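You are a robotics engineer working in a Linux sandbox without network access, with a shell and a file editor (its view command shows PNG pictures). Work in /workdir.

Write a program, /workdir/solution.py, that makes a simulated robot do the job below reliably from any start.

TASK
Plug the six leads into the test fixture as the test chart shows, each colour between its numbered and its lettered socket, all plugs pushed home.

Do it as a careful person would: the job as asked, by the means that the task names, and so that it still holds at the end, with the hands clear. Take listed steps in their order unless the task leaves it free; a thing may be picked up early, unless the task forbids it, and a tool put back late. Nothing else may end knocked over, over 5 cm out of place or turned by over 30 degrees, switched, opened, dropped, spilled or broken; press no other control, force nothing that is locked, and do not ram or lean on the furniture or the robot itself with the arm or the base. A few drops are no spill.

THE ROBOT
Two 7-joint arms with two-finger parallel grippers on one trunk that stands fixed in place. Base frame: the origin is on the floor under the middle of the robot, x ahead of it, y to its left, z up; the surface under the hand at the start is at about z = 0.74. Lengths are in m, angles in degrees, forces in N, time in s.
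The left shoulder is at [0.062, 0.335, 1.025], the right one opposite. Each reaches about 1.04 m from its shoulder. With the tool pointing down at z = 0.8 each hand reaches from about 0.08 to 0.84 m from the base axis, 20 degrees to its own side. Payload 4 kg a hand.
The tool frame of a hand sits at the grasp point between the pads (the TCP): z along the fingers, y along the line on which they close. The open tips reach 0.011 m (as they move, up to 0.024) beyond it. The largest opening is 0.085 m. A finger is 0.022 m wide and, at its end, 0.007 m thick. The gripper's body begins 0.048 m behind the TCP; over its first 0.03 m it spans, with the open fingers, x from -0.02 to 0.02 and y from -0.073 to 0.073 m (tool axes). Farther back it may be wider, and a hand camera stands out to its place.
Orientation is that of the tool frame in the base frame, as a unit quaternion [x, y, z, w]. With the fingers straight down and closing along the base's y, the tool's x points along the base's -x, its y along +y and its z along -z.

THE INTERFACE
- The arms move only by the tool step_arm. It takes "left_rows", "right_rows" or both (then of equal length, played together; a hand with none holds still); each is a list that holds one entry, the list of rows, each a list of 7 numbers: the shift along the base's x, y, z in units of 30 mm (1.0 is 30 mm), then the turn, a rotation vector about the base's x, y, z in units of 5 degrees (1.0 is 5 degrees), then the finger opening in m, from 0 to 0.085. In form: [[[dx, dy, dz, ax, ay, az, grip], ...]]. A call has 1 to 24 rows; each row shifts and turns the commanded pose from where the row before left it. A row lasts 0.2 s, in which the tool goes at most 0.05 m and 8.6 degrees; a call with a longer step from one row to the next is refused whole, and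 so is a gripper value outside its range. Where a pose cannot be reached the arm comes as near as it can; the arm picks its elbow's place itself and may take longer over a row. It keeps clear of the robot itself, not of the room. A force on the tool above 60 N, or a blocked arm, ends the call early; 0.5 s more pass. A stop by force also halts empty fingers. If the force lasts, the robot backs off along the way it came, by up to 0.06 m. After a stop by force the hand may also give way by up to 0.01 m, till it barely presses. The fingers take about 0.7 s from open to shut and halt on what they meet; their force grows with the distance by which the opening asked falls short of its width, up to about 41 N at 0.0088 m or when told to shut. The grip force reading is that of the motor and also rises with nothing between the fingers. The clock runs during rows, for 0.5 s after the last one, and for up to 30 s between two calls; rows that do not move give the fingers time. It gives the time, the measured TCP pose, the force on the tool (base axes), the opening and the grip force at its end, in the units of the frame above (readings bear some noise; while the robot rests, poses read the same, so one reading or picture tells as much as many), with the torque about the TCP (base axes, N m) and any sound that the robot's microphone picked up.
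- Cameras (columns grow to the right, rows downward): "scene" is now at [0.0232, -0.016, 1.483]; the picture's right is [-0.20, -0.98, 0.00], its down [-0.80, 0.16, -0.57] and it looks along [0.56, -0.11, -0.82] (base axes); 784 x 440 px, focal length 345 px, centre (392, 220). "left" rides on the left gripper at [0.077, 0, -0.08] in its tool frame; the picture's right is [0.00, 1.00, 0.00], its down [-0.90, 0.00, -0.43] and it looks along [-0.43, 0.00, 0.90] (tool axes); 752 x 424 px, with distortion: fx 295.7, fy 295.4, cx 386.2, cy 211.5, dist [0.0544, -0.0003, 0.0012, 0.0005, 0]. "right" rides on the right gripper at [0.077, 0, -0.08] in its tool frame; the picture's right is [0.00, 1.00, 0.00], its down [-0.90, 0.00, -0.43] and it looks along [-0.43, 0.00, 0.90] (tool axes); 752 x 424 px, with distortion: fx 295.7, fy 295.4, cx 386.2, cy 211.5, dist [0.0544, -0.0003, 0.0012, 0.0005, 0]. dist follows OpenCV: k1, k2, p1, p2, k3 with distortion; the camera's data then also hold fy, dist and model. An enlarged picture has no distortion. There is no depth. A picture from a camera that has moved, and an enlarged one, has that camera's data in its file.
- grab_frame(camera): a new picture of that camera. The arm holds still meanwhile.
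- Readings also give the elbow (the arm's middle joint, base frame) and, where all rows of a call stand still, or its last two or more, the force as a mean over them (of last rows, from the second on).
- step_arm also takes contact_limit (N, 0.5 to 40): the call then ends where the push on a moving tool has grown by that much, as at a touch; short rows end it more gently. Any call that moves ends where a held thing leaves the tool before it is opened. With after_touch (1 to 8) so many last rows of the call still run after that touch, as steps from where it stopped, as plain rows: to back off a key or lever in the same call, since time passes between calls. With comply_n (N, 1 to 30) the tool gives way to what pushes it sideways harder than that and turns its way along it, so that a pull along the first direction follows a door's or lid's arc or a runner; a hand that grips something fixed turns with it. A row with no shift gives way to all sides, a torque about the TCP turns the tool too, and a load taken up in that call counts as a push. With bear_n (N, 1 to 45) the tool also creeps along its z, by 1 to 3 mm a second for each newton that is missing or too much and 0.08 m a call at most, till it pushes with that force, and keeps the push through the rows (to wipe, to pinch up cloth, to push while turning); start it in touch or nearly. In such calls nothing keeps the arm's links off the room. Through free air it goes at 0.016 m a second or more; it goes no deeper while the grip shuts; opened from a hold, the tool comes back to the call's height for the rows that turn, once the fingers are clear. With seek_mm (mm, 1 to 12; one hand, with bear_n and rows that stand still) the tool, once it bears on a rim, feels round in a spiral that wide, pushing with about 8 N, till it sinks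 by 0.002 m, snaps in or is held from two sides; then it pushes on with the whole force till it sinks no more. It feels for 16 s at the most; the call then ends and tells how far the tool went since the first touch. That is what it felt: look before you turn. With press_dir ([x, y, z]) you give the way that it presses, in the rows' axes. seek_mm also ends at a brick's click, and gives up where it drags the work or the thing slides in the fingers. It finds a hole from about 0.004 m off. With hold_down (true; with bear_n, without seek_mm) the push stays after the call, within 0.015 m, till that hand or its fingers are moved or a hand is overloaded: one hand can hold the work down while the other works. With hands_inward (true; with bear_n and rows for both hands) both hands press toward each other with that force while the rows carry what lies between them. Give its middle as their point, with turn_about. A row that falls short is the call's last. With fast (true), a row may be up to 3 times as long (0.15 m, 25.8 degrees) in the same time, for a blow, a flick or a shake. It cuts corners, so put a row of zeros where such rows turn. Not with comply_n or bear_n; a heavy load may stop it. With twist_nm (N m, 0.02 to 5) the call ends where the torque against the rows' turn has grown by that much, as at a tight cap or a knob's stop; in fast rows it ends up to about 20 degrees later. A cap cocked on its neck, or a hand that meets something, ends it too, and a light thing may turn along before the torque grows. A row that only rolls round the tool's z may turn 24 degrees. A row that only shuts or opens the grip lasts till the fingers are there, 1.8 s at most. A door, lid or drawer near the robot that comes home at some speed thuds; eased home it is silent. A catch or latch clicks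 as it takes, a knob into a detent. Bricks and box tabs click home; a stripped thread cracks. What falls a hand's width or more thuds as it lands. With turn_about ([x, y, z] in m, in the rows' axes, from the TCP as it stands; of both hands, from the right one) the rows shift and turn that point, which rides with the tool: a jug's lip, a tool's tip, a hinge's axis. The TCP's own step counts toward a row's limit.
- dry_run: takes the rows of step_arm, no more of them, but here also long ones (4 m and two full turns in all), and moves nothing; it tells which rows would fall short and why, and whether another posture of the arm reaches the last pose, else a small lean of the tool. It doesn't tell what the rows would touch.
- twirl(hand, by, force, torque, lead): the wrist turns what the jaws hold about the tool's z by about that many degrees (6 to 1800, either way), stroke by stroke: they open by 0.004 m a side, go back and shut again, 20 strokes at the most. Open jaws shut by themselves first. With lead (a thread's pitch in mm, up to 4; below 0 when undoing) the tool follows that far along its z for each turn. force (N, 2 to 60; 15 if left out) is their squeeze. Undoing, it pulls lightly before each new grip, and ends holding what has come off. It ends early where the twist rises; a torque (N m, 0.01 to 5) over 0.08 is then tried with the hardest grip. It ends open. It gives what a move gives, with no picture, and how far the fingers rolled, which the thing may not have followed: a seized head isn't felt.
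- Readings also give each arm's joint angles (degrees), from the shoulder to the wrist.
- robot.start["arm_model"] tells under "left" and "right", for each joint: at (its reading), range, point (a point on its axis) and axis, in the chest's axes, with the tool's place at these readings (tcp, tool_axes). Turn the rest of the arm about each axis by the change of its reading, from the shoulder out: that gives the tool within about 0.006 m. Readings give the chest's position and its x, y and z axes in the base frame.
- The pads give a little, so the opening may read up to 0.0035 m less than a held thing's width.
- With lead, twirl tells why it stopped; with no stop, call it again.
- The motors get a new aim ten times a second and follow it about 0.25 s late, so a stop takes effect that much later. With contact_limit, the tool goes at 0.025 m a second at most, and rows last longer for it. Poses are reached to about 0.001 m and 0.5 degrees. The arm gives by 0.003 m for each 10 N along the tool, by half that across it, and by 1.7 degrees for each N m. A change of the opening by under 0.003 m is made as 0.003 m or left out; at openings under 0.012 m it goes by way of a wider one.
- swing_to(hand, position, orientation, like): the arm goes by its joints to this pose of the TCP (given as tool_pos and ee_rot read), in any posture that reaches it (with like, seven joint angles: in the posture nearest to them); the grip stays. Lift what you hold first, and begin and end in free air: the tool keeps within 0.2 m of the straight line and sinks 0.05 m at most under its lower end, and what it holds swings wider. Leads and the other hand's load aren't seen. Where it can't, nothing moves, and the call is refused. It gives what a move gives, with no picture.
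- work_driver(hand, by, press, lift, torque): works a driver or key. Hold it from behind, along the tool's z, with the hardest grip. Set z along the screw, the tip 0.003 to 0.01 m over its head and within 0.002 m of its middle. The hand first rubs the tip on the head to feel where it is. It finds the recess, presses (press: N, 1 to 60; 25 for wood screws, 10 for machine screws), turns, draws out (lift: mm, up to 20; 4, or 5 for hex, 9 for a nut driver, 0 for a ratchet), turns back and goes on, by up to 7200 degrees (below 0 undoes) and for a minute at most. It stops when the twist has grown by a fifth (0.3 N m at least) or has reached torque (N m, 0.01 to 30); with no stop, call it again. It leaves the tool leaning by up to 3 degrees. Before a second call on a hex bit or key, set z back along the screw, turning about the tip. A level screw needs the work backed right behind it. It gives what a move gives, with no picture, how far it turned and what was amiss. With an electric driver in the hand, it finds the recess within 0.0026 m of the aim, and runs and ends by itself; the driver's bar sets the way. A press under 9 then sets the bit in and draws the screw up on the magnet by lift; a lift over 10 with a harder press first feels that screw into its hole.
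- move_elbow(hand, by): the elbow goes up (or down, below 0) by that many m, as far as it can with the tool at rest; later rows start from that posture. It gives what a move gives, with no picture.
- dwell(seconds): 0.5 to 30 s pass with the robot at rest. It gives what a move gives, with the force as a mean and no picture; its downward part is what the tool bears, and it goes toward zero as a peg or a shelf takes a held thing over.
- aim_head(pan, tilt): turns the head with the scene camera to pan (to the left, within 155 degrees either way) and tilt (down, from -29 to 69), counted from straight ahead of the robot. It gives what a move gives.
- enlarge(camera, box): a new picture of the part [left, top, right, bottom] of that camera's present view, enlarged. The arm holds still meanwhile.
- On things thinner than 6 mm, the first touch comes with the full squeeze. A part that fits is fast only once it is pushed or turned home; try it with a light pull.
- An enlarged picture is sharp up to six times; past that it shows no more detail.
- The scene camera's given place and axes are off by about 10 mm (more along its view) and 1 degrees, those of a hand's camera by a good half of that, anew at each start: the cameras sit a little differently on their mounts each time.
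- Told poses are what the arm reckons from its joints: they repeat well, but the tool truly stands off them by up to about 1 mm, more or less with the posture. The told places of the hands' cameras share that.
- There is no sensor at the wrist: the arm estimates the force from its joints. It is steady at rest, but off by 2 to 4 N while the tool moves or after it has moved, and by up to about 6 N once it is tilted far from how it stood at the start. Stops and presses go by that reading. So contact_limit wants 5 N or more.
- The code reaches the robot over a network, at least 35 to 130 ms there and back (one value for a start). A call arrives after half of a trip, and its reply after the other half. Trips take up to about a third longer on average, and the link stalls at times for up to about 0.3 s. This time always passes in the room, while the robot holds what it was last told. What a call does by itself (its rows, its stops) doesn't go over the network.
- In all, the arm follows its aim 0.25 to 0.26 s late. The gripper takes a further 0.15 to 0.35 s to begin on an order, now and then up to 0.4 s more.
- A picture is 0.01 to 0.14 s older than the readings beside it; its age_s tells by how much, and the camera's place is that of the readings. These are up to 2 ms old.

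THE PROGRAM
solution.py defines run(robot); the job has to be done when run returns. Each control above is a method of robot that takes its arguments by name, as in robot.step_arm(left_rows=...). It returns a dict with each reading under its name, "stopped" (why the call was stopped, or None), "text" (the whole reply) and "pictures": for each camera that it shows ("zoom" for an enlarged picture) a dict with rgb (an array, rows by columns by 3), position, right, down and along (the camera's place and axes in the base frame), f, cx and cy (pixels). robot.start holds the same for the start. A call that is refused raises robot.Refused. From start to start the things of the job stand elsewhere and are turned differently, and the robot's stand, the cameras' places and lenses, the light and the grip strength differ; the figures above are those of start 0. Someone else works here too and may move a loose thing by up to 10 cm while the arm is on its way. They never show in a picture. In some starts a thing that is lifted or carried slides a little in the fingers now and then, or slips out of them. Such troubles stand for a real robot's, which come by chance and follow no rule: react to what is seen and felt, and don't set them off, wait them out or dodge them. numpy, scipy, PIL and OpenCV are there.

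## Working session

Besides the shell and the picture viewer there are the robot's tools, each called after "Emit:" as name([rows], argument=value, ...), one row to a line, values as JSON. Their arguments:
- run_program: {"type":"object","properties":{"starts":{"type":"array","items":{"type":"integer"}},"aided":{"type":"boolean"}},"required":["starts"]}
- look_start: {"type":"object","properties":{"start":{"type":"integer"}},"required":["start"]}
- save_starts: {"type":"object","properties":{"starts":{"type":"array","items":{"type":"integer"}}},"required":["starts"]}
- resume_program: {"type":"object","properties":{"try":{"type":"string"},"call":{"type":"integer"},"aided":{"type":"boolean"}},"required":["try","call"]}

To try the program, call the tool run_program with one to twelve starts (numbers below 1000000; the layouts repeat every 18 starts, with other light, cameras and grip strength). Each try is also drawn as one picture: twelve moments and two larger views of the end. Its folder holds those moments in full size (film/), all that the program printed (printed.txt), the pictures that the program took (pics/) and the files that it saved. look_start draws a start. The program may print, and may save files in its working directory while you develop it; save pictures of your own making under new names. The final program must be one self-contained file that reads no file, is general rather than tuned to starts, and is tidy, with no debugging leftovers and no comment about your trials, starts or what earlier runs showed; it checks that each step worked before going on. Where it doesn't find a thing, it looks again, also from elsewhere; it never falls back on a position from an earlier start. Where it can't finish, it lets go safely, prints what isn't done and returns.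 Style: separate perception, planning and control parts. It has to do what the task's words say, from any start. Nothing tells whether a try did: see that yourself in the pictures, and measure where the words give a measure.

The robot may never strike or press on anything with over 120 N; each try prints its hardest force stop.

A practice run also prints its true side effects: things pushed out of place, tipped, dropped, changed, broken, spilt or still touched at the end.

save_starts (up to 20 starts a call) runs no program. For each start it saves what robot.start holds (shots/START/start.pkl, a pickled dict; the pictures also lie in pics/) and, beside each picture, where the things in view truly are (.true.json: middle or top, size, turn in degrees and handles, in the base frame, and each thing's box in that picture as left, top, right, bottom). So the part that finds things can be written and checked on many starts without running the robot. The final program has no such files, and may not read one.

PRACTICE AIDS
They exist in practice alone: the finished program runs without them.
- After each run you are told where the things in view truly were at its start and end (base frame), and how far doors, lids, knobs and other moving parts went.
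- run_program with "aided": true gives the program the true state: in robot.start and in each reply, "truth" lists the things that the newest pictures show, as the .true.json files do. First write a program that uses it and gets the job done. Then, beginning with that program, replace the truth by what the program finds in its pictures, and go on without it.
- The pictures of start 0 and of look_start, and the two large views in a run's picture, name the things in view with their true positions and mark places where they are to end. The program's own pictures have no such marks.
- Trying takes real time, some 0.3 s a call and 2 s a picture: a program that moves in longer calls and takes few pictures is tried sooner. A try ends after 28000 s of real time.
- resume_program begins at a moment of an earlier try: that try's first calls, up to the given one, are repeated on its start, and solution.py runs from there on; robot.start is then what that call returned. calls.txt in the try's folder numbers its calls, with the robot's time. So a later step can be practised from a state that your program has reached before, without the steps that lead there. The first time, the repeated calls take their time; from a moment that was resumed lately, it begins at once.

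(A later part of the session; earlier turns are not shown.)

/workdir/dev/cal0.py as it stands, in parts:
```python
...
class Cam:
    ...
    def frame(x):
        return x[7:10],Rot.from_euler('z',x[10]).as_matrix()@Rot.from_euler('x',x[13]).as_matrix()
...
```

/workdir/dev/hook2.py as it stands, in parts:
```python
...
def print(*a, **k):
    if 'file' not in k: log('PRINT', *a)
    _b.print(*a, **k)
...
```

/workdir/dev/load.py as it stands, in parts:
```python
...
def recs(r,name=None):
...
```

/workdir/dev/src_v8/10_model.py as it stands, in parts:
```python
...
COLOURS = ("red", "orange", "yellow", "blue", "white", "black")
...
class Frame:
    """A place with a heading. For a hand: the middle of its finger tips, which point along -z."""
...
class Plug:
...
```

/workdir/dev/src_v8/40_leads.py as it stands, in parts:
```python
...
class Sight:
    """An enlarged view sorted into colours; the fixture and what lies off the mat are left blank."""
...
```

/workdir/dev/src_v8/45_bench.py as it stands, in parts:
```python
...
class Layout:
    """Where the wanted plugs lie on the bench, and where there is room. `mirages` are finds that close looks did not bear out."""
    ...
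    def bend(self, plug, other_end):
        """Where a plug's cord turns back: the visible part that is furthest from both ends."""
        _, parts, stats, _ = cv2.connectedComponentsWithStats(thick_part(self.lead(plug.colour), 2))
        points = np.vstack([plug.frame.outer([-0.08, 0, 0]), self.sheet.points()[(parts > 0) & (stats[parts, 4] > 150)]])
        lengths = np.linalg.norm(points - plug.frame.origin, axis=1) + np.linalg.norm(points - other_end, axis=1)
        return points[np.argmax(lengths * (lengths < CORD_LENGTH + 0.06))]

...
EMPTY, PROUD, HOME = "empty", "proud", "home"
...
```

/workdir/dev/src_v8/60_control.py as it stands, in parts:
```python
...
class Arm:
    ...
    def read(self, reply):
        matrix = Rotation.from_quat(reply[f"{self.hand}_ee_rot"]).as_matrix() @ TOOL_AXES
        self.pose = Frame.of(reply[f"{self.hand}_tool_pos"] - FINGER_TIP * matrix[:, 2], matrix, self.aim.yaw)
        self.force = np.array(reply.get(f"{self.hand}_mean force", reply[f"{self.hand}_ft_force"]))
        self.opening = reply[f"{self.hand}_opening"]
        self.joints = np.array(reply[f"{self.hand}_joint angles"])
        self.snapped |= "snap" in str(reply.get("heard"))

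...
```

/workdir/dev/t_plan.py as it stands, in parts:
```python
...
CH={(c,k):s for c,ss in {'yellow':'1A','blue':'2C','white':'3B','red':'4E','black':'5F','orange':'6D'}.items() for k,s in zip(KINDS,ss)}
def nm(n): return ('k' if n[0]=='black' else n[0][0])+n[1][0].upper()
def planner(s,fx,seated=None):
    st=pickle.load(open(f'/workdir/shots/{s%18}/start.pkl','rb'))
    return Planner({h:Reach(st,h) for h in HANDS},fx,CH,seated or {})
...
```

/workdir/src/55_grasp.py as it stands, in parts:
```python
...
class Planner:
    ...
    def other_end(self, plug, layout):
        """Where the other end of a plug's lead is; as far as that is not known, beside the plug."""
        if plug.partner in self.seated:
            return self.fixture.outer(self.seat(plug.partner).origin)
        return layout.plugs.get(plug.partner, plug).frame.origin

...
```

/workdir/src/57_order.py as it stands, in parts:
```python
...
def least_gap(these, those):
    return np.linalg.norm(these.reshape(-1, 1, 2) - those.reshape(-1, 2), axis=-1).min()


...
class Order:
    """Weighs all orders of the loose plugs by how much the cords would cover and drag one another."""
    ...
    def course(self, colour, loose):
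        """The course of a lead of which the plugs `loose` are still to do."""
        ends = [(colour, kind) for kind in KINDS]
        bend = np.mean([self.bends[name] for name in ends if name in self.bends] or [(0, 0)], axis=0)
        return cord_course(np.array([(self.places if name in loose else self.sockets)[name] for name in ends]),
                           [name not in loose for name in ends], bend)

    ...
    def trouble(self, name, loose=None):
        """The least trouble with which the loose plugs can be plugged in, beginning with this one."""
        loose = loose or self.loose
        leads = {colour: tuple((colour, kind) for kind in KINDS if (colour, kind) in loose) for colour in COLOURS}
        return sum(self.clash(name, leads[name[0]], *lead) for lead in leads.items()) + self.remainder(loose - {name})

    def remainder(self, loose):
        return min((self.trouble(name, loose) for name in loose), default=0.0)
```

```bash
cd /workdir/dev; cat > mk_ord3.py <<'E'
exec(open('/workdir/dev/t_plan.py').read().split("if __name__")[0])
D={}
for d in sorted(glob.glob(f'/workdir/runs/{sys.argv[1]}_*')):
    r=d.split('/')[-1]
    for i,(_,c,o,_) in enumerate(islice(recs(r,'layout'),8)):
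        fx=o[1];lay=Layout([Sight(x.view,fx,o[2]) for x in o[0]],fx,o[2],set());lay.plugs=o[-1]
        pl=planner(int(r[9:]),fx,{n:HOME for n in CH if n not in o[3]})
        D[int(r[9:]),i]=(fx.origin,fx.yaw,{n:(p.frame.origin,p.frame.yaw,lay.bend(p,pl.other_end(p,lay))) for n,p in o[-1].items()})
pickle.dump(D,open(f'/workdir/dev/ord3_{sys.argv[1]}.pkl','wb'))
E
(python3 mk_ord3.py 025 & python3 mk_ord3.py 027; wait)
cat > t_ord3.py <<'E'
exec(open('/workdir/dev/t_plan.py').read().split("if __name__")[0])
D={**pickle.load(open('/workdir/dev/ord3_025.pkl','rb')),**pickle.load(open('/workdir/dev/ord3_027.pkl','rb'))}
keys=eval(sys.argv[1]) if len(sys.argv)>1 else sorted((k for k in D if k[1]==0),key=lambda k:k[0]%18)
for s,i in keys:
    o,y,ps=D[s,i]
    pl=planner(s,Frame(o,y),{n:HOME for n in CH if n not in ps});o=Order(pl,type('L',(),dict(plugs={n:Plug(*n,Frame(*p[:2])) for n,p in ps.items()},bend=lambda s,p,o:ps[p.name][2]))());loose=o.loose;out=[]
    co={c:o.course(c,tuple((c,k) for k in KINDS if (c,k) in loose)) for c in COLOURS}
    gaps=' '.join(f'{nm((a,"t"))[0]}{nm((b,"t"))[0]}{least_gap(co[a],co[b])*1000:.0f}' for a,b in (('red','white'),('white','orange'),('orange','yellow'),('yellow','black'),('black','blue')))
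    while loose:
        n=min(loose,key=lambda n:o.trouble(n,loose));out.append(nm(n));loose=loose-{n}
    print(s%18,f'{s}:{i} {o.remainder(o.loose):.1f}',*out,'|',gaps)
E
python3 t_ord3.py '[(91,6),(99,5),(102,5),(87,5),(73,4),(81,5),(84,5),(69,4),(62,2)]'; python3 t_ord3.py
```

```text
1 91:6 11.3 yT kT rT rB bB bT | rw129 wo2 oy4 yk60 kb2
9 99:5 16.3 kT wB bB bT yT rT rB | rw121 wo103 oy3 yk55 kb1
12 102:5 21.1 yT wB kT rT rB bB bT | rw2 wo135 oy1 yk72 kb30
15 87:5 16.1 kB kT yT rT rB bB bT | rw130 wo2 oy2 yk2 kb65
1 73:4 12.3 kB kT yT wB rT rB bB bT | rw73 wo124 oy3 yk19 kb46
9 81:5 17.3 wB kT bB bT yT rT rB | rw120 wo103 oy3 yk51 kb1
12 84:5 16.8 yT kT wB rT rB bB bT | rw1 wo135 oy2 yk44 kb36
15 69:4 16.4 kB kT yT oB rT rB bB bT | rw130 wo2 oy72 yk2 kb67
8 62:2 13.1 oB oT wB wT yT kT rT rB bB bT | rw59 wo76 oy9 yk79 kb28
0 54:0 28.9 kB oB kT oT yB wT yT wB rT rB bB bT | rw74 wo2 oy77 yk4 kb49
1 73:0 20.2 wT yB kB oB oT kT yT wB rT rB bB bT | rw66 wo85 oy40 yk2 kb44
1 91:0 21.8 wT yB kB oB oT kT yT wB rT rB bB bT | rw66 wo85 oy41 yk2 kb44
2 56:0 15.0 wT yB oB oT yT wB kB kT bB bT rT rB | rw66 wo64 oy50 yk61 kb25
3 75:0 32.4 kB yB kT oT rT oB rB wB wT yT bB bT | rw5 wo2 oy66 yk83 kb2
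4 58:0 17.6 kB oB wT oT kT yT wB yB rT rB bB bT | rw137 wo48 oy57 yk5 kb9
5 77:0 20.6 wT oT kT kB yT yB oB wB bB bT rT rB | rw115 wo56 oy55 yk5 kb30
6 60:0 18.5 kB yB oB kT oT wT wB rT rB yT bB bT | rw78 wo43 oy56 yk71 kb2
7 79:0 26.8 kB oB oT kT yB wB wT yT bB bT rT rB | rw55 wo0 oy74 yk2 kb89
8 62:0 19.5 kB oT yB oB wB wT yT kT rT rB bB bT | rw59 wo77 oy3 yk61 kb109
8 80:0 19.3 kB oT yB oB wB wT yT kT rT rB bB bT | rw60 wo76 oy2 yk61 kb110
8 98:0 19.1 kB oT yB oB wB wT yT kT rT rB bB bT | rw59 wo76 oy3 yk62 kb108
9 81:0 23.0 kB yB oB kT oT wT yT wB rT rB bB bT | rw96 wo39 oy73 yk2 kb49
9 99:0 23.7 yB kB oB kT oT wT yT wB rT rB bB bT | rw96 wo39 oy73 yk2 kb49
10 64:0 20.3 wT yB kB oB oT kT yT wB rT rB bB bT | rw106 wo2 oy63 yk1 kb72
11 65:0 20.2 oB wT kB oT kT yB yT wB rT rB bB bT | rw105 wo31 oy60 yk2 kb134
12 84:0 30.6 yB kB oB oT kT wT yT wB rT rB bB bT | rw1 wo121 oy49 yk22 kb4
12 102:0 31.1 kB yB oB oT kT wT yT wB rT rB bB bT | rw2 wo121 oy49 yk18 kb2
13 67:0 27.2 wT kB oB yB kT oT wB rT rB yT bB bT | rw1 wo71 oy3 yk79 kb1
14 68:0 17.4 wT oT yT yB kB kT oB wB rT rB bB bT | rw36 wo92 oy74 yk43 kb2
15 69:0 20.6 kB oT wT kT yT yB oB wB rT rB bB bT | rw62 wo41 oy89 yk1 kb63
15 87:0 20.3 kB yB oT kT oB wB wT bB yT bT rT rB | rw62 wo41 oy89 yk2 kb63
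16 70:0 19.6 kB oB oT kT wT yT yB wB rT rB bB bT | rw8 wo83 oy93 yk4 kb153
17 71:0 23.0 oT wT yT wB kT kB oB rT rB yB bB bT | rw32 wo3 oy69 yk47 kb102
```

```bash
cd /workdir; ls src dev; cat dev/build.sh; diff -r src dev/src_v8; wc src/*
```

```text
dev:
a.png
b.png
base.py
build.sh
bylay.py
cal0.py
cal1.py
collect.py
ed.py
ends.py
ent.py
ent2.py
faces.pkl
first.py
gv.py
held.py
hook.py
hook2.py
init.pkl
init.py
init_m.py
initp.pkl
ins.py
ins2.py
load.py
look.py
m1.png
m2.png
m3.png
mk_ord3.py
mont.py
o1.txt
o2.txt
old.py
ord2.pkl
ord3_025.pkl
ord3_027.pkl
r1.txt
r2.txt
r8.pkl
s10.png
s11.png
s5.png
s7.png
sock.pkl
src_v1
src_v2
src_v3
src_v4
src_v5
src_v6
src_v7
src_v8
surv.py
surv0.py
survm.py
t_chart.py
t_cl2.py
t_clut.py
t_conf.py
t_cov.py
t_face.py
t_far.py
t_fing.py
t_fit.py
t_fix.py
t_foot.py
t_free.py
t_gb.py
t_hang.py
t_haul.py
t_hue.py
t_ihm.py
t_meas.py
t_ord2.py
t_ord3.py
t_order.py
t_plan.py
t_re.py
t_reg.py
t_roll.py
t_roll2.py
t_search.py
t_sh.py
t_slant.py
t_sock.py
t_spot.py
t_stage.py
t_surv.py
t_wedge.py
trap.py
turns.py
unseen.pkl
unseen.py
unseen_v.py
v1.py
v2.py
v3.py
v4.py
v5.py
v6.py
v7.py
x0.npy
x_extra.py
x_hook.py
x_push.py
x_reach.py
x_resume.py

src:
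10_model.py
20_camera.py
30_chart.py
40_leads.py
45_bench.py
50_plan.py
55_grasp.py
57_order.py
60_control.py
70_job.py
#!/bin/bash
cd /workdir
if [ "$1" = final ]; then cat src/*.py > solution.py; else cat src/*.py dev/hook.py dev/hook2.py > solution.py; fi
python3 -m pyflakes solution.py 2>/dev/null; (cd /tmp && python3 -c "exec(open('/workdir/solution.py').read())") && wc -l solution.py
diff -r src/57_order.py dev/src_v8/57_order.py
67,69d66
<         hooked = bool(loose) * ramp(least_gap(self.course(name[0], own_loose), course), 0.05, 0.02)
<         afterwards = self.course(name[0], tuple(other for other in own_loose if other != name))
<         trouble += hooked * (30.0 * least_gap(afterwards, course) + 35.0 * (not anchored) * max(travel - 0.17, 0.0))
76a74,75
>             hooked = ramp(least_gap(self.course(name[0], own_loose), course), 0.05, 0.02)  # draws loose ends together
>             trouble += 35.0 * hooked * bool(loose) * max(travel - 0.17, 0.0)
   165    759   6140 src/10_model.py
   202   1078   9442 src/20_camera.py
   106    732   6010 src/30_chart.py
   298   1935  16596 src/40_leads.py
   173   1138   9956 src/45_bench.py
    89    565   4311 src/50_plan.py
   373   2723  22416 src/55_grasp.py
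    86    654   5161 src/57_order.py
   163    788   7730 src/60_control.py
   480   2261  24000 src/70_job.py
  2135  12633 111762 total
```

```bash
cd /workdir; cp src/57_order.py dev/57_order_v9try.py; cp dev/src_v8/57_order.py src/; cat dev/hook.py dev/hook2.py; cat src/70_job.py
```

```text
# ---- development recorder
import pickle as _pickle, dataclasses as _dc, time as _time, traceback as _tb
np.set_printoptions(precision=4, suppress=True, linewidth=200)
_S = dict(n=0, calls=0, clock=0.0, truth=None)
def log(*a): print(f"[{_S['calls']} {_S['clock']:.0f}s]", *a, file=open('log.txt', 'a'))
def _plain(o):
    if isinstance(o, dict):
        return {k: _plain(v) for k, v in o.items() if k not in ('rgb', 'shares', 'blank')}
    if isinstance(o, (list, tuple, set)): return type(o)(_plain(v) for v in o)
    if type(o).__name__ == 'View': return {'__c': 'View', **_plain({k: v for k, v in vars(o).items() if k in ('picture','balance','centre','axes','focal','middle','size')})}
    if isinstance(o, np.ndarray) and o.size > 3000000: return None
    if type(o).__name__ in globals() and hasattr(o, '__dict__'): return {'__c': type(o).__name__, **_plain(vars(o))}
    if callable(o): return None
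    return o
def record(name, *o):
    with open('rec.pkl', 'ab') as f: _pickle.dump((name, _S['calls'], _plain(o), _S['truth']), f)
def _watch(name, say=None):
    if name not in globals(): return
    fn = globals()[name]
    def g(*a, **k):
        t = _time.time()
        try: r = fn(*a, **k)
        except Exception as e:
            record(name, a, k, None); log(name, 'raised', repr(e)); raise
        record(name, a, k, r)
        if say: log(name, say(a, r), f'({_time.time() - t:.1f}s)')
        return r
    globals()[name] = g
class _Spy:
    def __init__(s, r): s._r = r; s.start = r.start; s.Refused = r.Refused
    def __getattr__(s, n):
        def f(**k):
            try: rep = getattr(s._r, n)(**k)
            except s.Refused as e:
                log('REFUSED', n, e); raise
            _S['calls'] += 1; _S['clock'] = rep.get('clock', _S['clock']); _S['truth'] = rep.get('truth', _S['truth'])
            for p in rep['pictures'].values(): p['n'] = _S['n']; _S['n'] += 1
            x = [l for l in rep['text'].split('\n') if not l.startswith(('left_', 'right_', 'chest', 'head ', 'clock', 'left joints', 'right joints', 'taken', 'every row', 'stops so far')) and 'times; it' not in l]
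            if x: log('  ', n, ' | '.join(x).replace('; the commanded pose is now the measured one', '')[:260])
            return rep
        return f
def _f(fr): return 'None' if fr is None else f"({fr.origin[0]*1000:.1f} {fr.origin[1]*1000:.1f} {fr.origin[2]*1000:.1f} | {fr.yaw:.1f} {fr.pitch:.1f} {fr.roll:.1f})"
def _p(p): return 'None' if p is None else f"{p.colour} {p.kind} {_f(p.frame)} q{p.quality:.2f}"
_watch('calibrate', lambda a, r: f"mount {np.round(r[0]*1000,1)} {_f(r[1])} err {r[2]:.2f} n {len(a[0])}")
_watch('fit_plug', lambda a, r: f"{len(a[0])} {_p(r)} moved {_f(a[1].frame.relate(r.frame))}" + _tr(r))
_watch('find_clutter')
_watch('measure_plug', lambda a, r: _p(r))
_watch('cord_on', lambda a, r: 'TRAPPED' if r else '-')
_watch('read_chart', lambda a, r: ' '.join(c + s for (c, k), s in r.items()))
def _tr(p):
    t = {x['name']: x for x in _S['truth'] or []}.get(f'{p.colour} {p.kind} plug')
    return '' if t is None else f" TRUE d{np.round((p.frame.origin - t['centre']) * 1000, 1)} yaw {wrap(t['yaw'] + 90):.0f} tilt {t.get('tilt')}"
def _method(cls, name, say):
    fn = getattr(cls, name)
    def g(*a, **k):
        try: r = fn(*a, **k)
        except Exception as e:
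            log(name, 'raised', repr(e)); raise
        s = say(a, r)
        if s: log(name, s)
        return r
    setattr(cls, name, g)
def _lay(a, r):
    record('layout', *a[1:], a[0].plugs)
    miss = set(a[4]) - set(a[0].plugs)
    return ' '.join(f"{p.colour[:3]}{p.kind[0]}({(a[2].inner(p.frame.origin)[0]*1000):.0f},{(a[2].inner(p.frame.origin)[1]*1000):.0f},{p.frame.yaw:.0f},q{p.quality:.1f})" for _, p in sorted(a[0].plugs.items())) + (f' MISSING {miss}' if miss else '')
_method(Layout, '__init__', _lay)
def _ord(a, r):
    o = a[0]; loose = o.loose; out = []
    while loose:
        n = min(loose, key=lambda n: o.trouble(n, loose)); out.append(('k' if n[0] == 'black' else n[0][0]) + n[1][0].upper()); loose = loose - {n}
    return 'ORDER ' + ' '.join(out) + f' {o.remainder(o.loose):.1f}'
_method(Order, '__init__', _ord)
_sp = socket_state
def socket_state(*a):
    r = _sp(*a)
    if r != HOME: log('SOCKET', a[3], r); record('socket_state', a, r)
    return r
_h = Job.handle
def _handle(s, plug, layout, aside):
    log('=====', 'aside' if aside else 'plain', _p(plug)); return _h(s, plug, layout, aside)
Job.handle = _handle
_t = Hand.take
def _take(s, plug, grasp, *a):
    log('grasp', _f(plug.frame.relate(grasp.pose)), f'open {grasp.opening*1000:.0f} yaw {grasp.pose.yaw:.0f} snag {hindrance(grasp, _S["clutter"]):.0f} entry {np.round(np.array(grasp.entry)*1000)}'); record('grasp', plug, grasp)
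    r = _t(s, plug, grasp, *a); log('took', _f(r.frame), f'{s.arm.opening*1000:.1f}'); return r
Hand.take = _take
_method(Hand, 'inspect', lambda a, r: _S.update(clutter=r[1]) or a[0].name)
_method(Planner, 'way_out', lambda a, r: f'{np.round((r.origin-a[3].pose.origin)*1000)} stay={a[5]}')
_method(Planner, 'resting_pose', lambda a, r: _f(r))
_method(Job, 'hand_over', lambda a, r: f'{r[0].name} {_f(r[1].frame)} {r[0].arm.opening*1000:.1f}')
_method(Hand, 'give_slack', lambda a, r: 'SLACK')
_ph = Hand.press_home
def _press_home(s, grasp, strain):
    _S['trace'] = []; _S['home'] = grasp.pose.origin + 0.006 * s.fixture.axes[:, 0]; log('press grasp', _f(s.fixture.relate(grasp.pose)))
    try: return _ph(s, grasp, strain)
    finally: log('press_home', ' '.join(_S.pop('trace')))
Hand.press_home = _press_home
_pi = Hand.plug_in
def _plug_in(s, held, seat):
    _S['trace'] = []; _S['home'] = s.fixture.carry(seat).carry(held.frame.relate(Frame(np.zeros(3)))).origin
    try: return _pi(s, held, seat)
    finally: log('plug_in', ' '.join(_S.pop('trace')))
Hand.plug_in = _plug_in
def _rd(a, r):
    arm = a[0]
    if 'trace' in _S:
        d = (arm.pose.origin - _S['home']) * 1000
        _S['trace'].append(f"{d[0]:.1f},{d[1]:.1f},{d[2]:.1f}/{-arm.force[0]:.0f}N" + ('*' + str(a[1]['heard']) if a[1].get('heard') else ''))
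_method(Arm, 'read', _rd)
import builtins as _b
def print(*a, **k):
    if 'file' not in k: log('PRINT', *a)
    _b.print(*a, **k)
_run = run
def run(robot):
    t = _time.time()
    try: _run(_Spy(robot))
    except Exception:
        log(_tb.format_exc()); raise
    log('real', round(_time.time() - t))


# ======================================================================================
# Control: one hand at work
# ======================================================================================

SET_IN_FORCE, PUSH_FORCE = 16.0, {TWO_PIN: 31.0, BARREL: 25.0}
PUSHES = [(0.8, 0, 0), (1, 0, 0), (1, 0, 0.001), (1, 0, -0.001), (1.1, 0.001, 0), (1.1, -0.001, 0)]  # strength, y, z


class Hand:
    """An arm with its camera. `fixture` is where this arm, with its own small errors, finds the fixture."""

    def __init__(self, robot, name):
        self.name, self.arm, self.reach = name, Arm(robot, name), Reach(robot.start, name)
        self.camera = Camera(robot, name, self.arm)
        self.fixture = None

    def park(self):
        self.arm.swing(park_pose(self.name), PARK_POSTURE)

    def retire(self):
        self.arm.try_move(park_pose(self.name), step=0.046, turn=8.4)
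        self.park()

    def calibrate(self, fixture):
        for _ in range(3):
            pictures = []
            for pose in calibration_poses(self.reach, fixture):
                self.arm.try_move(pose)
                self.arm.hold_still(1)
                pictures.append(self.camera.look().picture)
            mount, found, error = calibrate(pictures, fixture, [0.015, 0.015, 0.003, 1.5])
            if error < 1.5:
                self.camera.mount, self.fixture = mount, found
                self.camera.balance = colour_balance(View(pictures[0], mount), found)
                return
            fixture = fixture.shifted(np.array([-0.02, 0.0, 0.01]))
        raise Setback(f"the {self.name} camera does not make out the sockets")

    def sight(self, point, half, mat_edge=-np.inf):
        return Sight(self.camera.look_at(point + box_part((-half, half), (-half, half), (0,))), self.fixture, mat_edge)

    def scan(self, mat_edge):
        """Sights of this hand's side of the bench."""
        sights = []
        for x, y in ((-0.09, 0.45), (-0.09, 0.25), (-0.09, 0.05), (-0.26, 0.05), (-0.26, 0.25), (-0.26, 0.45)):
            target = bench_frame(self.fixture).outer([x, self.reach.side * y, 0])
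            for pose in close_look_poses(self.reach, self.fixture, target)[-1:]:
                self.arm.try_move(pose)
                self.arm.hold_still(1)
                sights.append(self.sight(target, 0.12, mat_edge))
        return sights

    def inspect(self, plug, kinds, further):
        """Looks at a plug, and that much `further` along its cord: which kind it is, where it lies, and what lies round it."""
        sights = []
        middle = plug.frame.outer([-0.015 - 0.3 * further, 0, 0]) - 0.5 * further * self.fixture.axes[:, 0]
        for pose in close_look_poses(self.reach, self.fixture, middle, turn_along(self.reach, self.fixture, plug)):
            self.arm.try_move(pose)
            self.arm.hold_still(1)
            sights.append(self.sight(middle, 0.075 + 0.4 * further))
        bench_z = bench_frame(self.fixture).origin[2]
        plug = measure_plug(sights, plug, kinds, bench_z) if len(sights) > 1 else None
        if plug is None:
            raise Setback("it was not seen from close by")
        return plug, find_clutter(sights, plug, bench_z, 0.09 + further)

    def approach(self, grasp, above):
        """Brings the open fingers to just over a grasp."""
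        arm = self.arm
        arm.set_grip(grasp.opening)
        path = [replace(above, origin=np.r_[above.origin[:2], max(above.origin[2], arm.aim.origin[2])]), above]
        if not arm.can_follow(*path, grasp.landing, grasp.pose):
            raise Setback("the arm cannot follow the way to it")
        arm.move(*path)
        arm.lower_to(grasp.landing.shifted((0.02 - grasp.entry[2]) * UP))
        if any(grasp.entry):
            arm.move(grasp.landing, grasp.pose.shifted(grasp.entry[2] * UP), step=0.005, contact_limit=TOUCH)

    def grip(self, grasp):
        self.arm.set_grip(0.0)
        opening = self.arm.opening
        if not grasp.widths[0] < opening < grasp.widths[1]:
            self.arm.set_grip(grasp.opening)
            raise Setback(f"the fingers shut to {1000 * opening:.1f} mm")

    def take(self, plug, grasp):
        """Grips a plug that lies under the fingers. Gives the plug as it sits in the hand's frame."""
        doubt = LYING_DOUBT * [1, 1, 1, 1, 0.01, 0.01]
        if not (grasp.by_cord or confirm_plug(self.sight(plug.frame.origin, 0.03), plug, doubt, 0.003)):
            raise Setback("it has moved")
        self.arm.lower_to(grasp.pose)
        held = as_held(plug, self.arm.pose)
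        self.grip(grasp)
        return held

    def carry(self, *poses):
        """Moves gently; makes sure that a held plug stays in the fingers and that no cord is pulled taut."""
        opening = self.arm.opening
        for _ in range(2):
            arrived = self.arm.gets_to(*poses, step=0.025, turn=7.0, contact_limit=TOUCH)
            if self.arm.opening < opening - 0.003:
                raise Setback("it slipped in the fingers")
            if arrived:
                return
            self.give_slack()
        raise Setback(f"something holds the {self.name} hand back")

    def draw(self, grasp, end):
        """Skims over the mat with what the fingers have just gripped, and leaves it there."""
        try:
            self.carry(grasp.pose.shifted(SKIM_HEIGHT * UP), end)
        finally:
            self.lay_down(self.arm.aim.shifted(-SKIM_HEIGHT * UP), grasp.opening)

    def give_slack(self):
        """Moves toward the middle of the sockets, which slackens any plugged-in cord that clings to a finger."""
        way = (np.array([-0.07, 0.0, 0.0]) - self.fixture.inner(self.arm.pose.origin)) * (1, 1, 0)
        if way[0] > 0.01:
            way *= min(1.0, 0.05 / np.linalg.norm(way))
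            self.arm.try_move(self.arm.pose.shifted(self.fixture.axes @ way), step=0.012, contact_limit=TOUCH)

    def look_at_held(self, held):
        expected = replace(held, frame=self.arm.pose.carry(held.frame))
        return self.sight(expected.frame.outer([-0.004, 0, 0]), 0.035), expected

    def check_held(self, held, strict):
        """Looks how a plug sits in the fingers. Only its place to the side can be measured finely."""
        sight, expected = self.look_at_held(held)
        seen = confirm_plug(sight, expected, HELD_DOUBT, 0.004)
        if seen:
            aside = np.clip(expected.frame.inner(seen.frame.origin)[1], -0.0015, 0.0015)
            return replace(held, frame=held.frame.shifted(aside * held.frame.axes[:, 1]))
        if strict:
            raise Setback("it does not sit in the fingers as it was taken")
        return held

    def lay_down(self, pose, opening):
        if self.arm.aim.origin[2] > pose.origin[2] + 0.03:
            self.arm.try_move(pose.shifted(0.02 * UP), step=0.02)
        self.arm.try_move(pose.shifted(0.001 * UP), step=0.005, contact_limit=TOUCH)
        self.arm.set_grip(opening)

    def plug_in(self, held, seat):
        """Sets a held plug into its socket, pushes, and lets go. Tells whether it snapped home."""
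        arm, ahead = self.arm, self.fixture.axes[:, 0]
        home = self.fixture.carry(seat).carry(held.frame.inverse)
        mouth = home.shifted(-PIN_LENGTH[held.kind] * ahead)

        def entered(depth):
            return arm.snapped or (arm.pose.origin - mouth.origin) @ ahead > depth

        self.carry(mouth.shifted(0.035 * UP - 0.007 * ahead), mouth.shifted(-0.007 * ahead))
        off = arm.aim.origin - arm.pose.origin
        arm.snapped, arm.idle_force = False, arm.force
        arm.try_move(mouth.shifted(0.008 * ahead + off * ramp(np.abs(off), 0.0004, 0.001)), step=0.003)
        arm.push(ahead, home, SET_IN_FORCE)
        lines = [home]
        if not entered(0.3 * PIN_LENGTH[held.kind]):
            arm.ease_off(ahead)
            arm.hold_still(6, bear_n=14, seek_mm=5, press_dir=ahead.tolist())
            arm.aim = arm.pose
            aside = self.fixture.axes @ (self.fixture.axes.T @ (arm.pose.origin - home.origin) * (0, 1, 1))
            lines.append(home.shifted(aside))
            if not entered(0.0023) and np.linalg.norm(aside) > 0.003:
                raise Setback("it did not find the socket")
            if not arm.snapped:
                arm.try_move(arm.pose.shifted(-aside), step=0.002)
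        for line in lines:
            if not arm.snapped and not entered(PIN_LENGTH[held.kind] + 0.002):
                self.push_home(line, PUSH_FORCE[held.kind])
        arm.ease_off(ahead)
        if not entered(0.0023):
            raise Setback("it did not go into the socket")
        arm.set_grip(BODY_WIDTH[held.kind] + 0.01)
< truncated lines 299-307 >
... give = self.fixture.axes.T @ (arm.pose.origin - arm.aim.origin)
                depth = (arm.pose.origin - home.origin) @ ahead
                offset = np.r_[depth, np.clip((y, z) - give[1:], -0.0024, 0.0024)]
                arm.try_move(home.shifted(self.fixture.axes @ offset), step=0.006)
            arm.push(ahead, furthest, strength * force)
            if arm.snapped or (furthest.origin - arm.pose.origin) @ ahead <= 0:
                break
        arm.ease_off(ahead)

    def press_home(self, grasp, force):
        """Grips a plug that stands proud of its socket, and pushes. Tells whether it snapped home."""
        arm = self.arm
        arm.lower_to(grasp.pose)
        arm.snapped, arm.idle_force = False, arm.force
        self.grip(grasp)
        self.push_home(grasp.pose.shifted((HOME_X - PROUD_X + 0.001) * self.fixture.axes[:, 0] + DROOP * UP), force)
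        return arm.snapped


# ======================================================================================
# The job
# ======================================================================================

MOST_TURNS, MOST_SETBACKS = 70, 20
TIP_OVER = 42.0  # by how much a plug that stands on its edge is rolled before it is let go


class Job:
    def __init__(self, robot):
        self.robot = robot
        self.hands = {name: Hand(robot, name) for name in HANDS}
        self.head = Camera(robot, "scene")
        self.fixture = self.planner = self.mat_edge = self.unused_face = self.at_work = self.just_freed = None
        self.seated, self.setbacks, self.shifts, self.tried, self.mirages = {}, Counter(), Counter(), defaultdict(list), []

    def prepare(self):
        for hand in self.hands.values():
            hand.park()
        self.locate_fixture()
        for hand in self.hands.values():
            hand.calibrate(self.fixture)
            self.fixture = hand.fixture
            hand.retire()
        found = [hand.fixture for hand in self.hands.values()]
        self.fixture = Frame(np.mean([frame.origin for frame in found], axis=0), np.mean([frame.yaw for frame in found]))
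        chart = self.look_at_chart()
        self.locate_fixture()
        self.mat_edge = find_mat_edge(self.bench_sight((-0.5, -0.1), (-0.4, 0.4)), self.fixture)
        self.unused_face = self.face_view()
        self.planner = Planner({name: hand.reach for name, hand in self.hands.items()}, self.fixture, chart, self.seated)

    def locate_fixture(self):
        """Finds the fixture with the head camera and takes that camera's bearings on it."""
        for y in (0.0, 0.3, -0.3):
            rough = self.fixture or find_fixture(self.head.turn_to(np.array([0.6, y, ROUGH_BENCH_Z])))
            if rough is None:
                continue
            self.head.turn_to(rough.outer([-0.1, y / 3, 0]))
            view = self.head.look_at(rough.outer(box_part((0,), (-0.38, 0.38), (-0.06, 0.06))))
            doubt = [0.0005, 0.0005, 0.0005, 0.1] if self.fixture else [0.03, 0.03, 0.003, 3.0]
            mount, fixture, error = calibrate([view.picture], rough, doubt)
            if error < 1.5:
                self.head.mount, self.fixture = mount, fixture
                self.head.balance = colour_balance(View(view.picture, mount), fixture)
                return
        raise Setback("the test fixture was not found")

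    def look_at_chart(self):
        for y, half in ((0.0, 0.38), (0.0, 0.28), (0.2, 0.3), (-0.2, 0.3), (0.0, 0.5)):
            self.head.turn_to(self.fixture.outer([0.22, y, 0.2]))
            with suppress(Setback):
                return read_chart(self.head.look_at(self.fixture.outer(box_part((0.22,), (y - half, y + half), (0.0, 0.42)))))
        raise Setback("the test chart could not be read")

    def bench_sight(self, xs, ys):
        view = self.head.look_at(bench_frame(self.fixture).outer(box_part(xs, ys, (0,))))
        return Sight(view, self.fixture, self.mat_edge or -np.inf)

    def face_view(self):
        return self.head.look_at(self.fixture.outer(box_part((0, -0.04), (-0.3, 0.3), (-0.05, 0.05))))

    def check_sockets(self):
        """Looks which plugs are still in their sockets, and which of them stand proud."""
        view = self.face_view()
        for name in list(self.seated):
            state = socket_state(view, self.unused_face, self.fixture, self.planner.chart[name])
            if state == EMPTY:
                del self.seated[name]
            elif state == PROUD and self.setbacks[name] < MOST_SETBACKS:
                self.seated[name] = PROUD

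    def survey(self):
        """Finds the loose plugs with the head camera, and with the hands' cameras if that misses one."""
        sights = [self.bench_sight((self.mat_edge - 0.04, 0.01), ys) for ys in ((-0.04, 0.52), (-0.52, 0.04))]
        layout = Layout(sights, self.fixture, self.mat_edge, set(self.planner.chart) - set(self.seated), self.mirages)
        for hand in self.hands.values():
            if layout.missing:
                self.at_work = hand
                layout.add_plugs(hand.scan(self.mat_edge))
                self.withdraw()
        return layout

    def next_plug(self, layout):
        """The plug to deal with next, and whether it is only to be laid out of its partner's way."""
        def rank(plug):
            return order.trouble(plug.name) + 0.5 * max(self.setbacks[plug.name] - 1, 0) - 1.5 * (plug.name == self.just_freed)

        order = Order(self.planner, layout)
        proud = [self.planner.set_in(name, self.fixture) for name, state in self.seated.items() if state == PROUD]
        hanging = [Plug(*name, frame) for name in layout.missing for frame in layout.overhang(name[0])[:1]]
        loose = sorted(layout.plugs.values(), key=rank)
        plug = next((plug for plug in proud + hanging + loose if self.setbacks[plug.name] < MOST_SETBACKS), None)
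        other = layout.plugs.get(plug.partner) if plug in loose else None
        if other and self.attempts(other) < 4 and self.planner.in_the_way(other, layout):
            return other, True
        return plug, False

    def attempts(self, plug):
        return self.setbacks[plug.name] + self.shifts[plug.name]

    def work(self):
        for _ in range(MOST_TURNS):
            self.check_sockets()
            layout = self.survey()
            plug, aside = self.next_plug(layout)
            if plug is None:
                return
            self.just_freed = None
            try:
                if plug.name in self.seated:
                    self.press_home(plug.name, layout)
                elif plug.name in layout.missing:
                    self.haul_in(plug.name, layout)
                else:
                    self.handle(plug, layout, aside)
                    self.just_freed = None if aside else plug.name
            except (Setback, self.robot.Refused) as setback:
                print(f"{plug.colour} {plug.kind} plug: {setback}")
                self.setbacks[plug.name] += 1
            self.withdraw()

    def choose_hand(self, plug, aside=False):
        """The hand for a plug: the one at work if that will do; after setbacks they take turns."""
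        names = self.planner.hands_for(plug, aside)
        if not (self.at_work and self.at_work.name in names):
            self.withdraw()
            self.at_work = self.hands[names[self.setbacks[plug.name] % len(names)]]
        return self.at_work

    def inspect(self, plug, aside):
        """Looks at a plug from close by, and again with the other hand if that one turns out to suit it better."""
        kinds = [kind for kind in KINDS if (plug.colour, kind) not in self.seated]
        hand = self.choose_hand(plug, aside)
        further = 0.07 * (self.setbacks[plug.name] > 0 and self.planner.cramped(hand.name, plug))
        self.mirages.append(plug)
        plug, clutter = hand.inspect(plug, kinds, further)
        if any(np.linalg.norm(self.fixture.inner(plug.frame.origin) - self.planner.seat(name).origin) < 0.012 for name in self.seated):
            raise Setback("a seated plug was taken for it")
        self.mirages.pop()
        if self.choose_hand(plug, aside) is not hand:
            plug, clutter = self.at_work.inspect(plug, kinds, further)
        return self.at_work, plug, clutter

    def handle(self, plug, layout, aside):
        """Plugs a plug in, or else moves it to where that can be done."""
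        planner = self.planner
        hand, plug, clutter = self.inspect(plug, aside)
        attempts, tried = self.attempts(plug), self.tried[plug.name]
        plugging = None if aside else planner.freest(hand.name, planner.ways_in(hand.name, plug), clutter, tried)
        direct = plugging is not None and hindrance(plugging, clutter) < 14 + 6 * attempts and attempts % 5 < 4
        grasp = plugging if direct else planner.freest(hand.name, planner.ways_to_shift(hand.name, plug, clutter), clutter, tried)
        if grasp is None:
            raise Setback("there is no way to take it")
        tried.append(grasp)
        self.setbacks[plug.name] += not direct and self.shifts[plug.name] > 1
        self.shifts[plug.name] += not direct
        only_drawn = grasp.by_cord or (plugging is not None and not direct and attempts % 5 < 3)
        drawn = planner.way_out(hand.name, plug, grasp, clutter, only_drawn)
        hand.approach(grasp, planner.raised(grasp.landing))
        held = hand.take(plug, grasp)
        if only_drawn:
            hand.draw(grasp, drawn)
            return
        try:
            hand.carry(grasp.pose.shifted(SKIM_HEIGHT * UP), drawn)
            hand.carry(planner.raised(drawn))
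            if attempts < 6 and cord_on(*hand.look_at_held(held)):
                hand.lay_down(drawn.shifted(-SKIM_HEIGHT * UP), grasp.opening)
            elif direct:
                if held.on_edge:
                    hand, held, grasp = self.hand_over(hand, held)
                hand.carry(planner.showing_pose(hand.name, plug.name))
                snapped = hand.plug_in(hand.check_held(held, attempts < 4), planner.seat(plug.name))
                self.seated[plug.name] = HOME if snapped else PROUD
                self.mirages.clear()
        finally:
            if hand.arm.grip == 0:
                self.put_down(hand, held, grasp, layout)
        if self.seated.get(plug.name) == PROUD:
            self.press_home(plug.name, layout)

    def haul_in(self, name, layout):
        """Lifts a plug that hangs over the bench's edge back onto the mat, by its cord."""
        self.setbacks[name] += 1
        hand_name, grasp, path = self.planner.haul(name, layout)
        hand = self.at_work = self.hands[hand_name]
        hand.approach(grasp, self.planner.raised(grasp.pose))
        hand.arm.lower_to(grasp.pose)
        hand.grip(grasp)
        try:
            hand.carry(self.planner.raised(grasp.pose, 0.04), *path)
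        finally:
            hand.lay_down(self.planner.raised(hand.arm.aim, 0.015), grasp.opening)

    def hand_over(self, giver, held):
        """Passes a plug that is held on edge to the other hand, in which it lies flat. Gives that hand, plug and grasp."""
        taker = self.hands[OTHER[giver.name]]
        grasp = self.planner.taking_grasp(taker.name, held.name)
        standby = grasp.pose.shifted(0.1 * grasp.pose.axes[:, 2])
        giver.carry(self.planner.giving_pose(giver.name, held))
        taker.arm.set_grip(grasp.opening)
        leaving = taker
        try:
            taker.arm.move(standby)
            taker.arm.move(grasp.pose, step=0.01, contact_limit=TOUCH)
            offered = giver.arm.pose.carry(held.frame)
            held = as_held(replace(held, frame=replace(offered, roll=0.0)), taker.arm.pose)
            taker.grip(grasp)
            giver.arm.set_grip(giver.arm.opening + 0.008)
            self.at_work, leaving = taker, giver
        finally:
            leaving.arm.try_move(leaving.arm.pose.shifted(0.1 * leaving.arm.pose.axes[:, 2]), step=0.02)
            leaving.retire()
        return taker, held, grasp

    def press_home(self, name, layout):
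        """Takes fresh grips on a plug that stands proud and pushes it home, or else takes it out again."""
        del self.seated[name]
        hand = self.choose_hand(self.planner.set_in(name, self.fixture))
        plug = self.planner.set_in(name, hand.fixture)
        grasps = [grasp for choice in (shoulder_grasps, pressing_grasps)
                  for grasp in list(self.planner.ways_in(hand.name, plug, choice(plug)))[:1]]
        self.seated[name] = PROUD
        if not grasps:
            raise Setback("there is no way to take it")
        for grasp in grasps:
            hand.approach(grasp, self.planner.raised(grasp.pose))
            if hand.press_home(grasp, 1.3 * PUSH_FORCE[plug.kind]):
                self.seated[name] = HOME
                hand.arm.set_grip(grasp.opening)
                return
        del self.seated[name]
        self.put_down(hand, as_held(plug, grasp.pose), grasp, layout)
        raise Setback("it did not snap home")

    def put_down(self, hand, held, grasp, layout):
        arm = hand.arm
        arm.aim = arm.pose
        if self.fixture.inner(arm.pose.origin)[0] > -0.06:
            arm.try_move(arm.pose.shifted(-0.035 * self.fixture.axes[:, 0]), step=0.01)
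        if arm.opening > 0.001:
            with suppress(Setback):
                hand.carry(self.planner.raised(arm.aim))
                plug = replace(held, frame=arm.pose.carry(held.frame))
                tip_over = TIP_OVER * (-1) ** self.shifts[plug.name]
                places = self.planner.resting_places(plug, layout, 0.05 * np.clip(self.shifts[plug.name] - 1, 0, 3))
                pose = self.planner.resting_pose(hand.name, plug, replace(grasp, pose=arm.pose), places, tip_over) or grasp.pose
                hand.carry(self.planner.raised(pose))
                hand.lay_down(pose, grasp.opening + 0.004)
        if arm.grip == 0:
            hand.lay_down(self.planner.raised(arm.aim, 0.015), grasp.opening + 0.004)

    def withdraw(self):
        """Takes the hand at work up and out of the head camera's view."""
        hand, self.at_work = self.at_work, None
        if hand is None:
            return
        arm = hand.arm
        arm.aim = arm.pose
        for _ in range(3):
            if self.planner.bench.inner(arm.pose.origin)[2] < 0.18:
                back = -0.004 * self.fixture.axes[:, 0] * (self.fixture.inner(arm.pose.origin)[0] > -0.08)
                with suppress(Setback):
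                    hand.carry(arm.pose.shifted(0.02 * UP + back), self.planner.raised(arm.pose.shifted(4 * back), 0.2))
        hand.retire()


def run(robot):
    job = Job(robot)
    try:
        job.prepare()
        job.work()
    except (Setback, robot.Refused) as setback:
        print(f"Stopped: {setback}")
    left = [f"{colour} {kind}" for colour, kind in product(COLOURS, KINDS) if job.seated.get((colour, kind)) != HOME]
    print("Not plugged in: " + ", ".join(left) if left else "All twelve plugs are home.")
```

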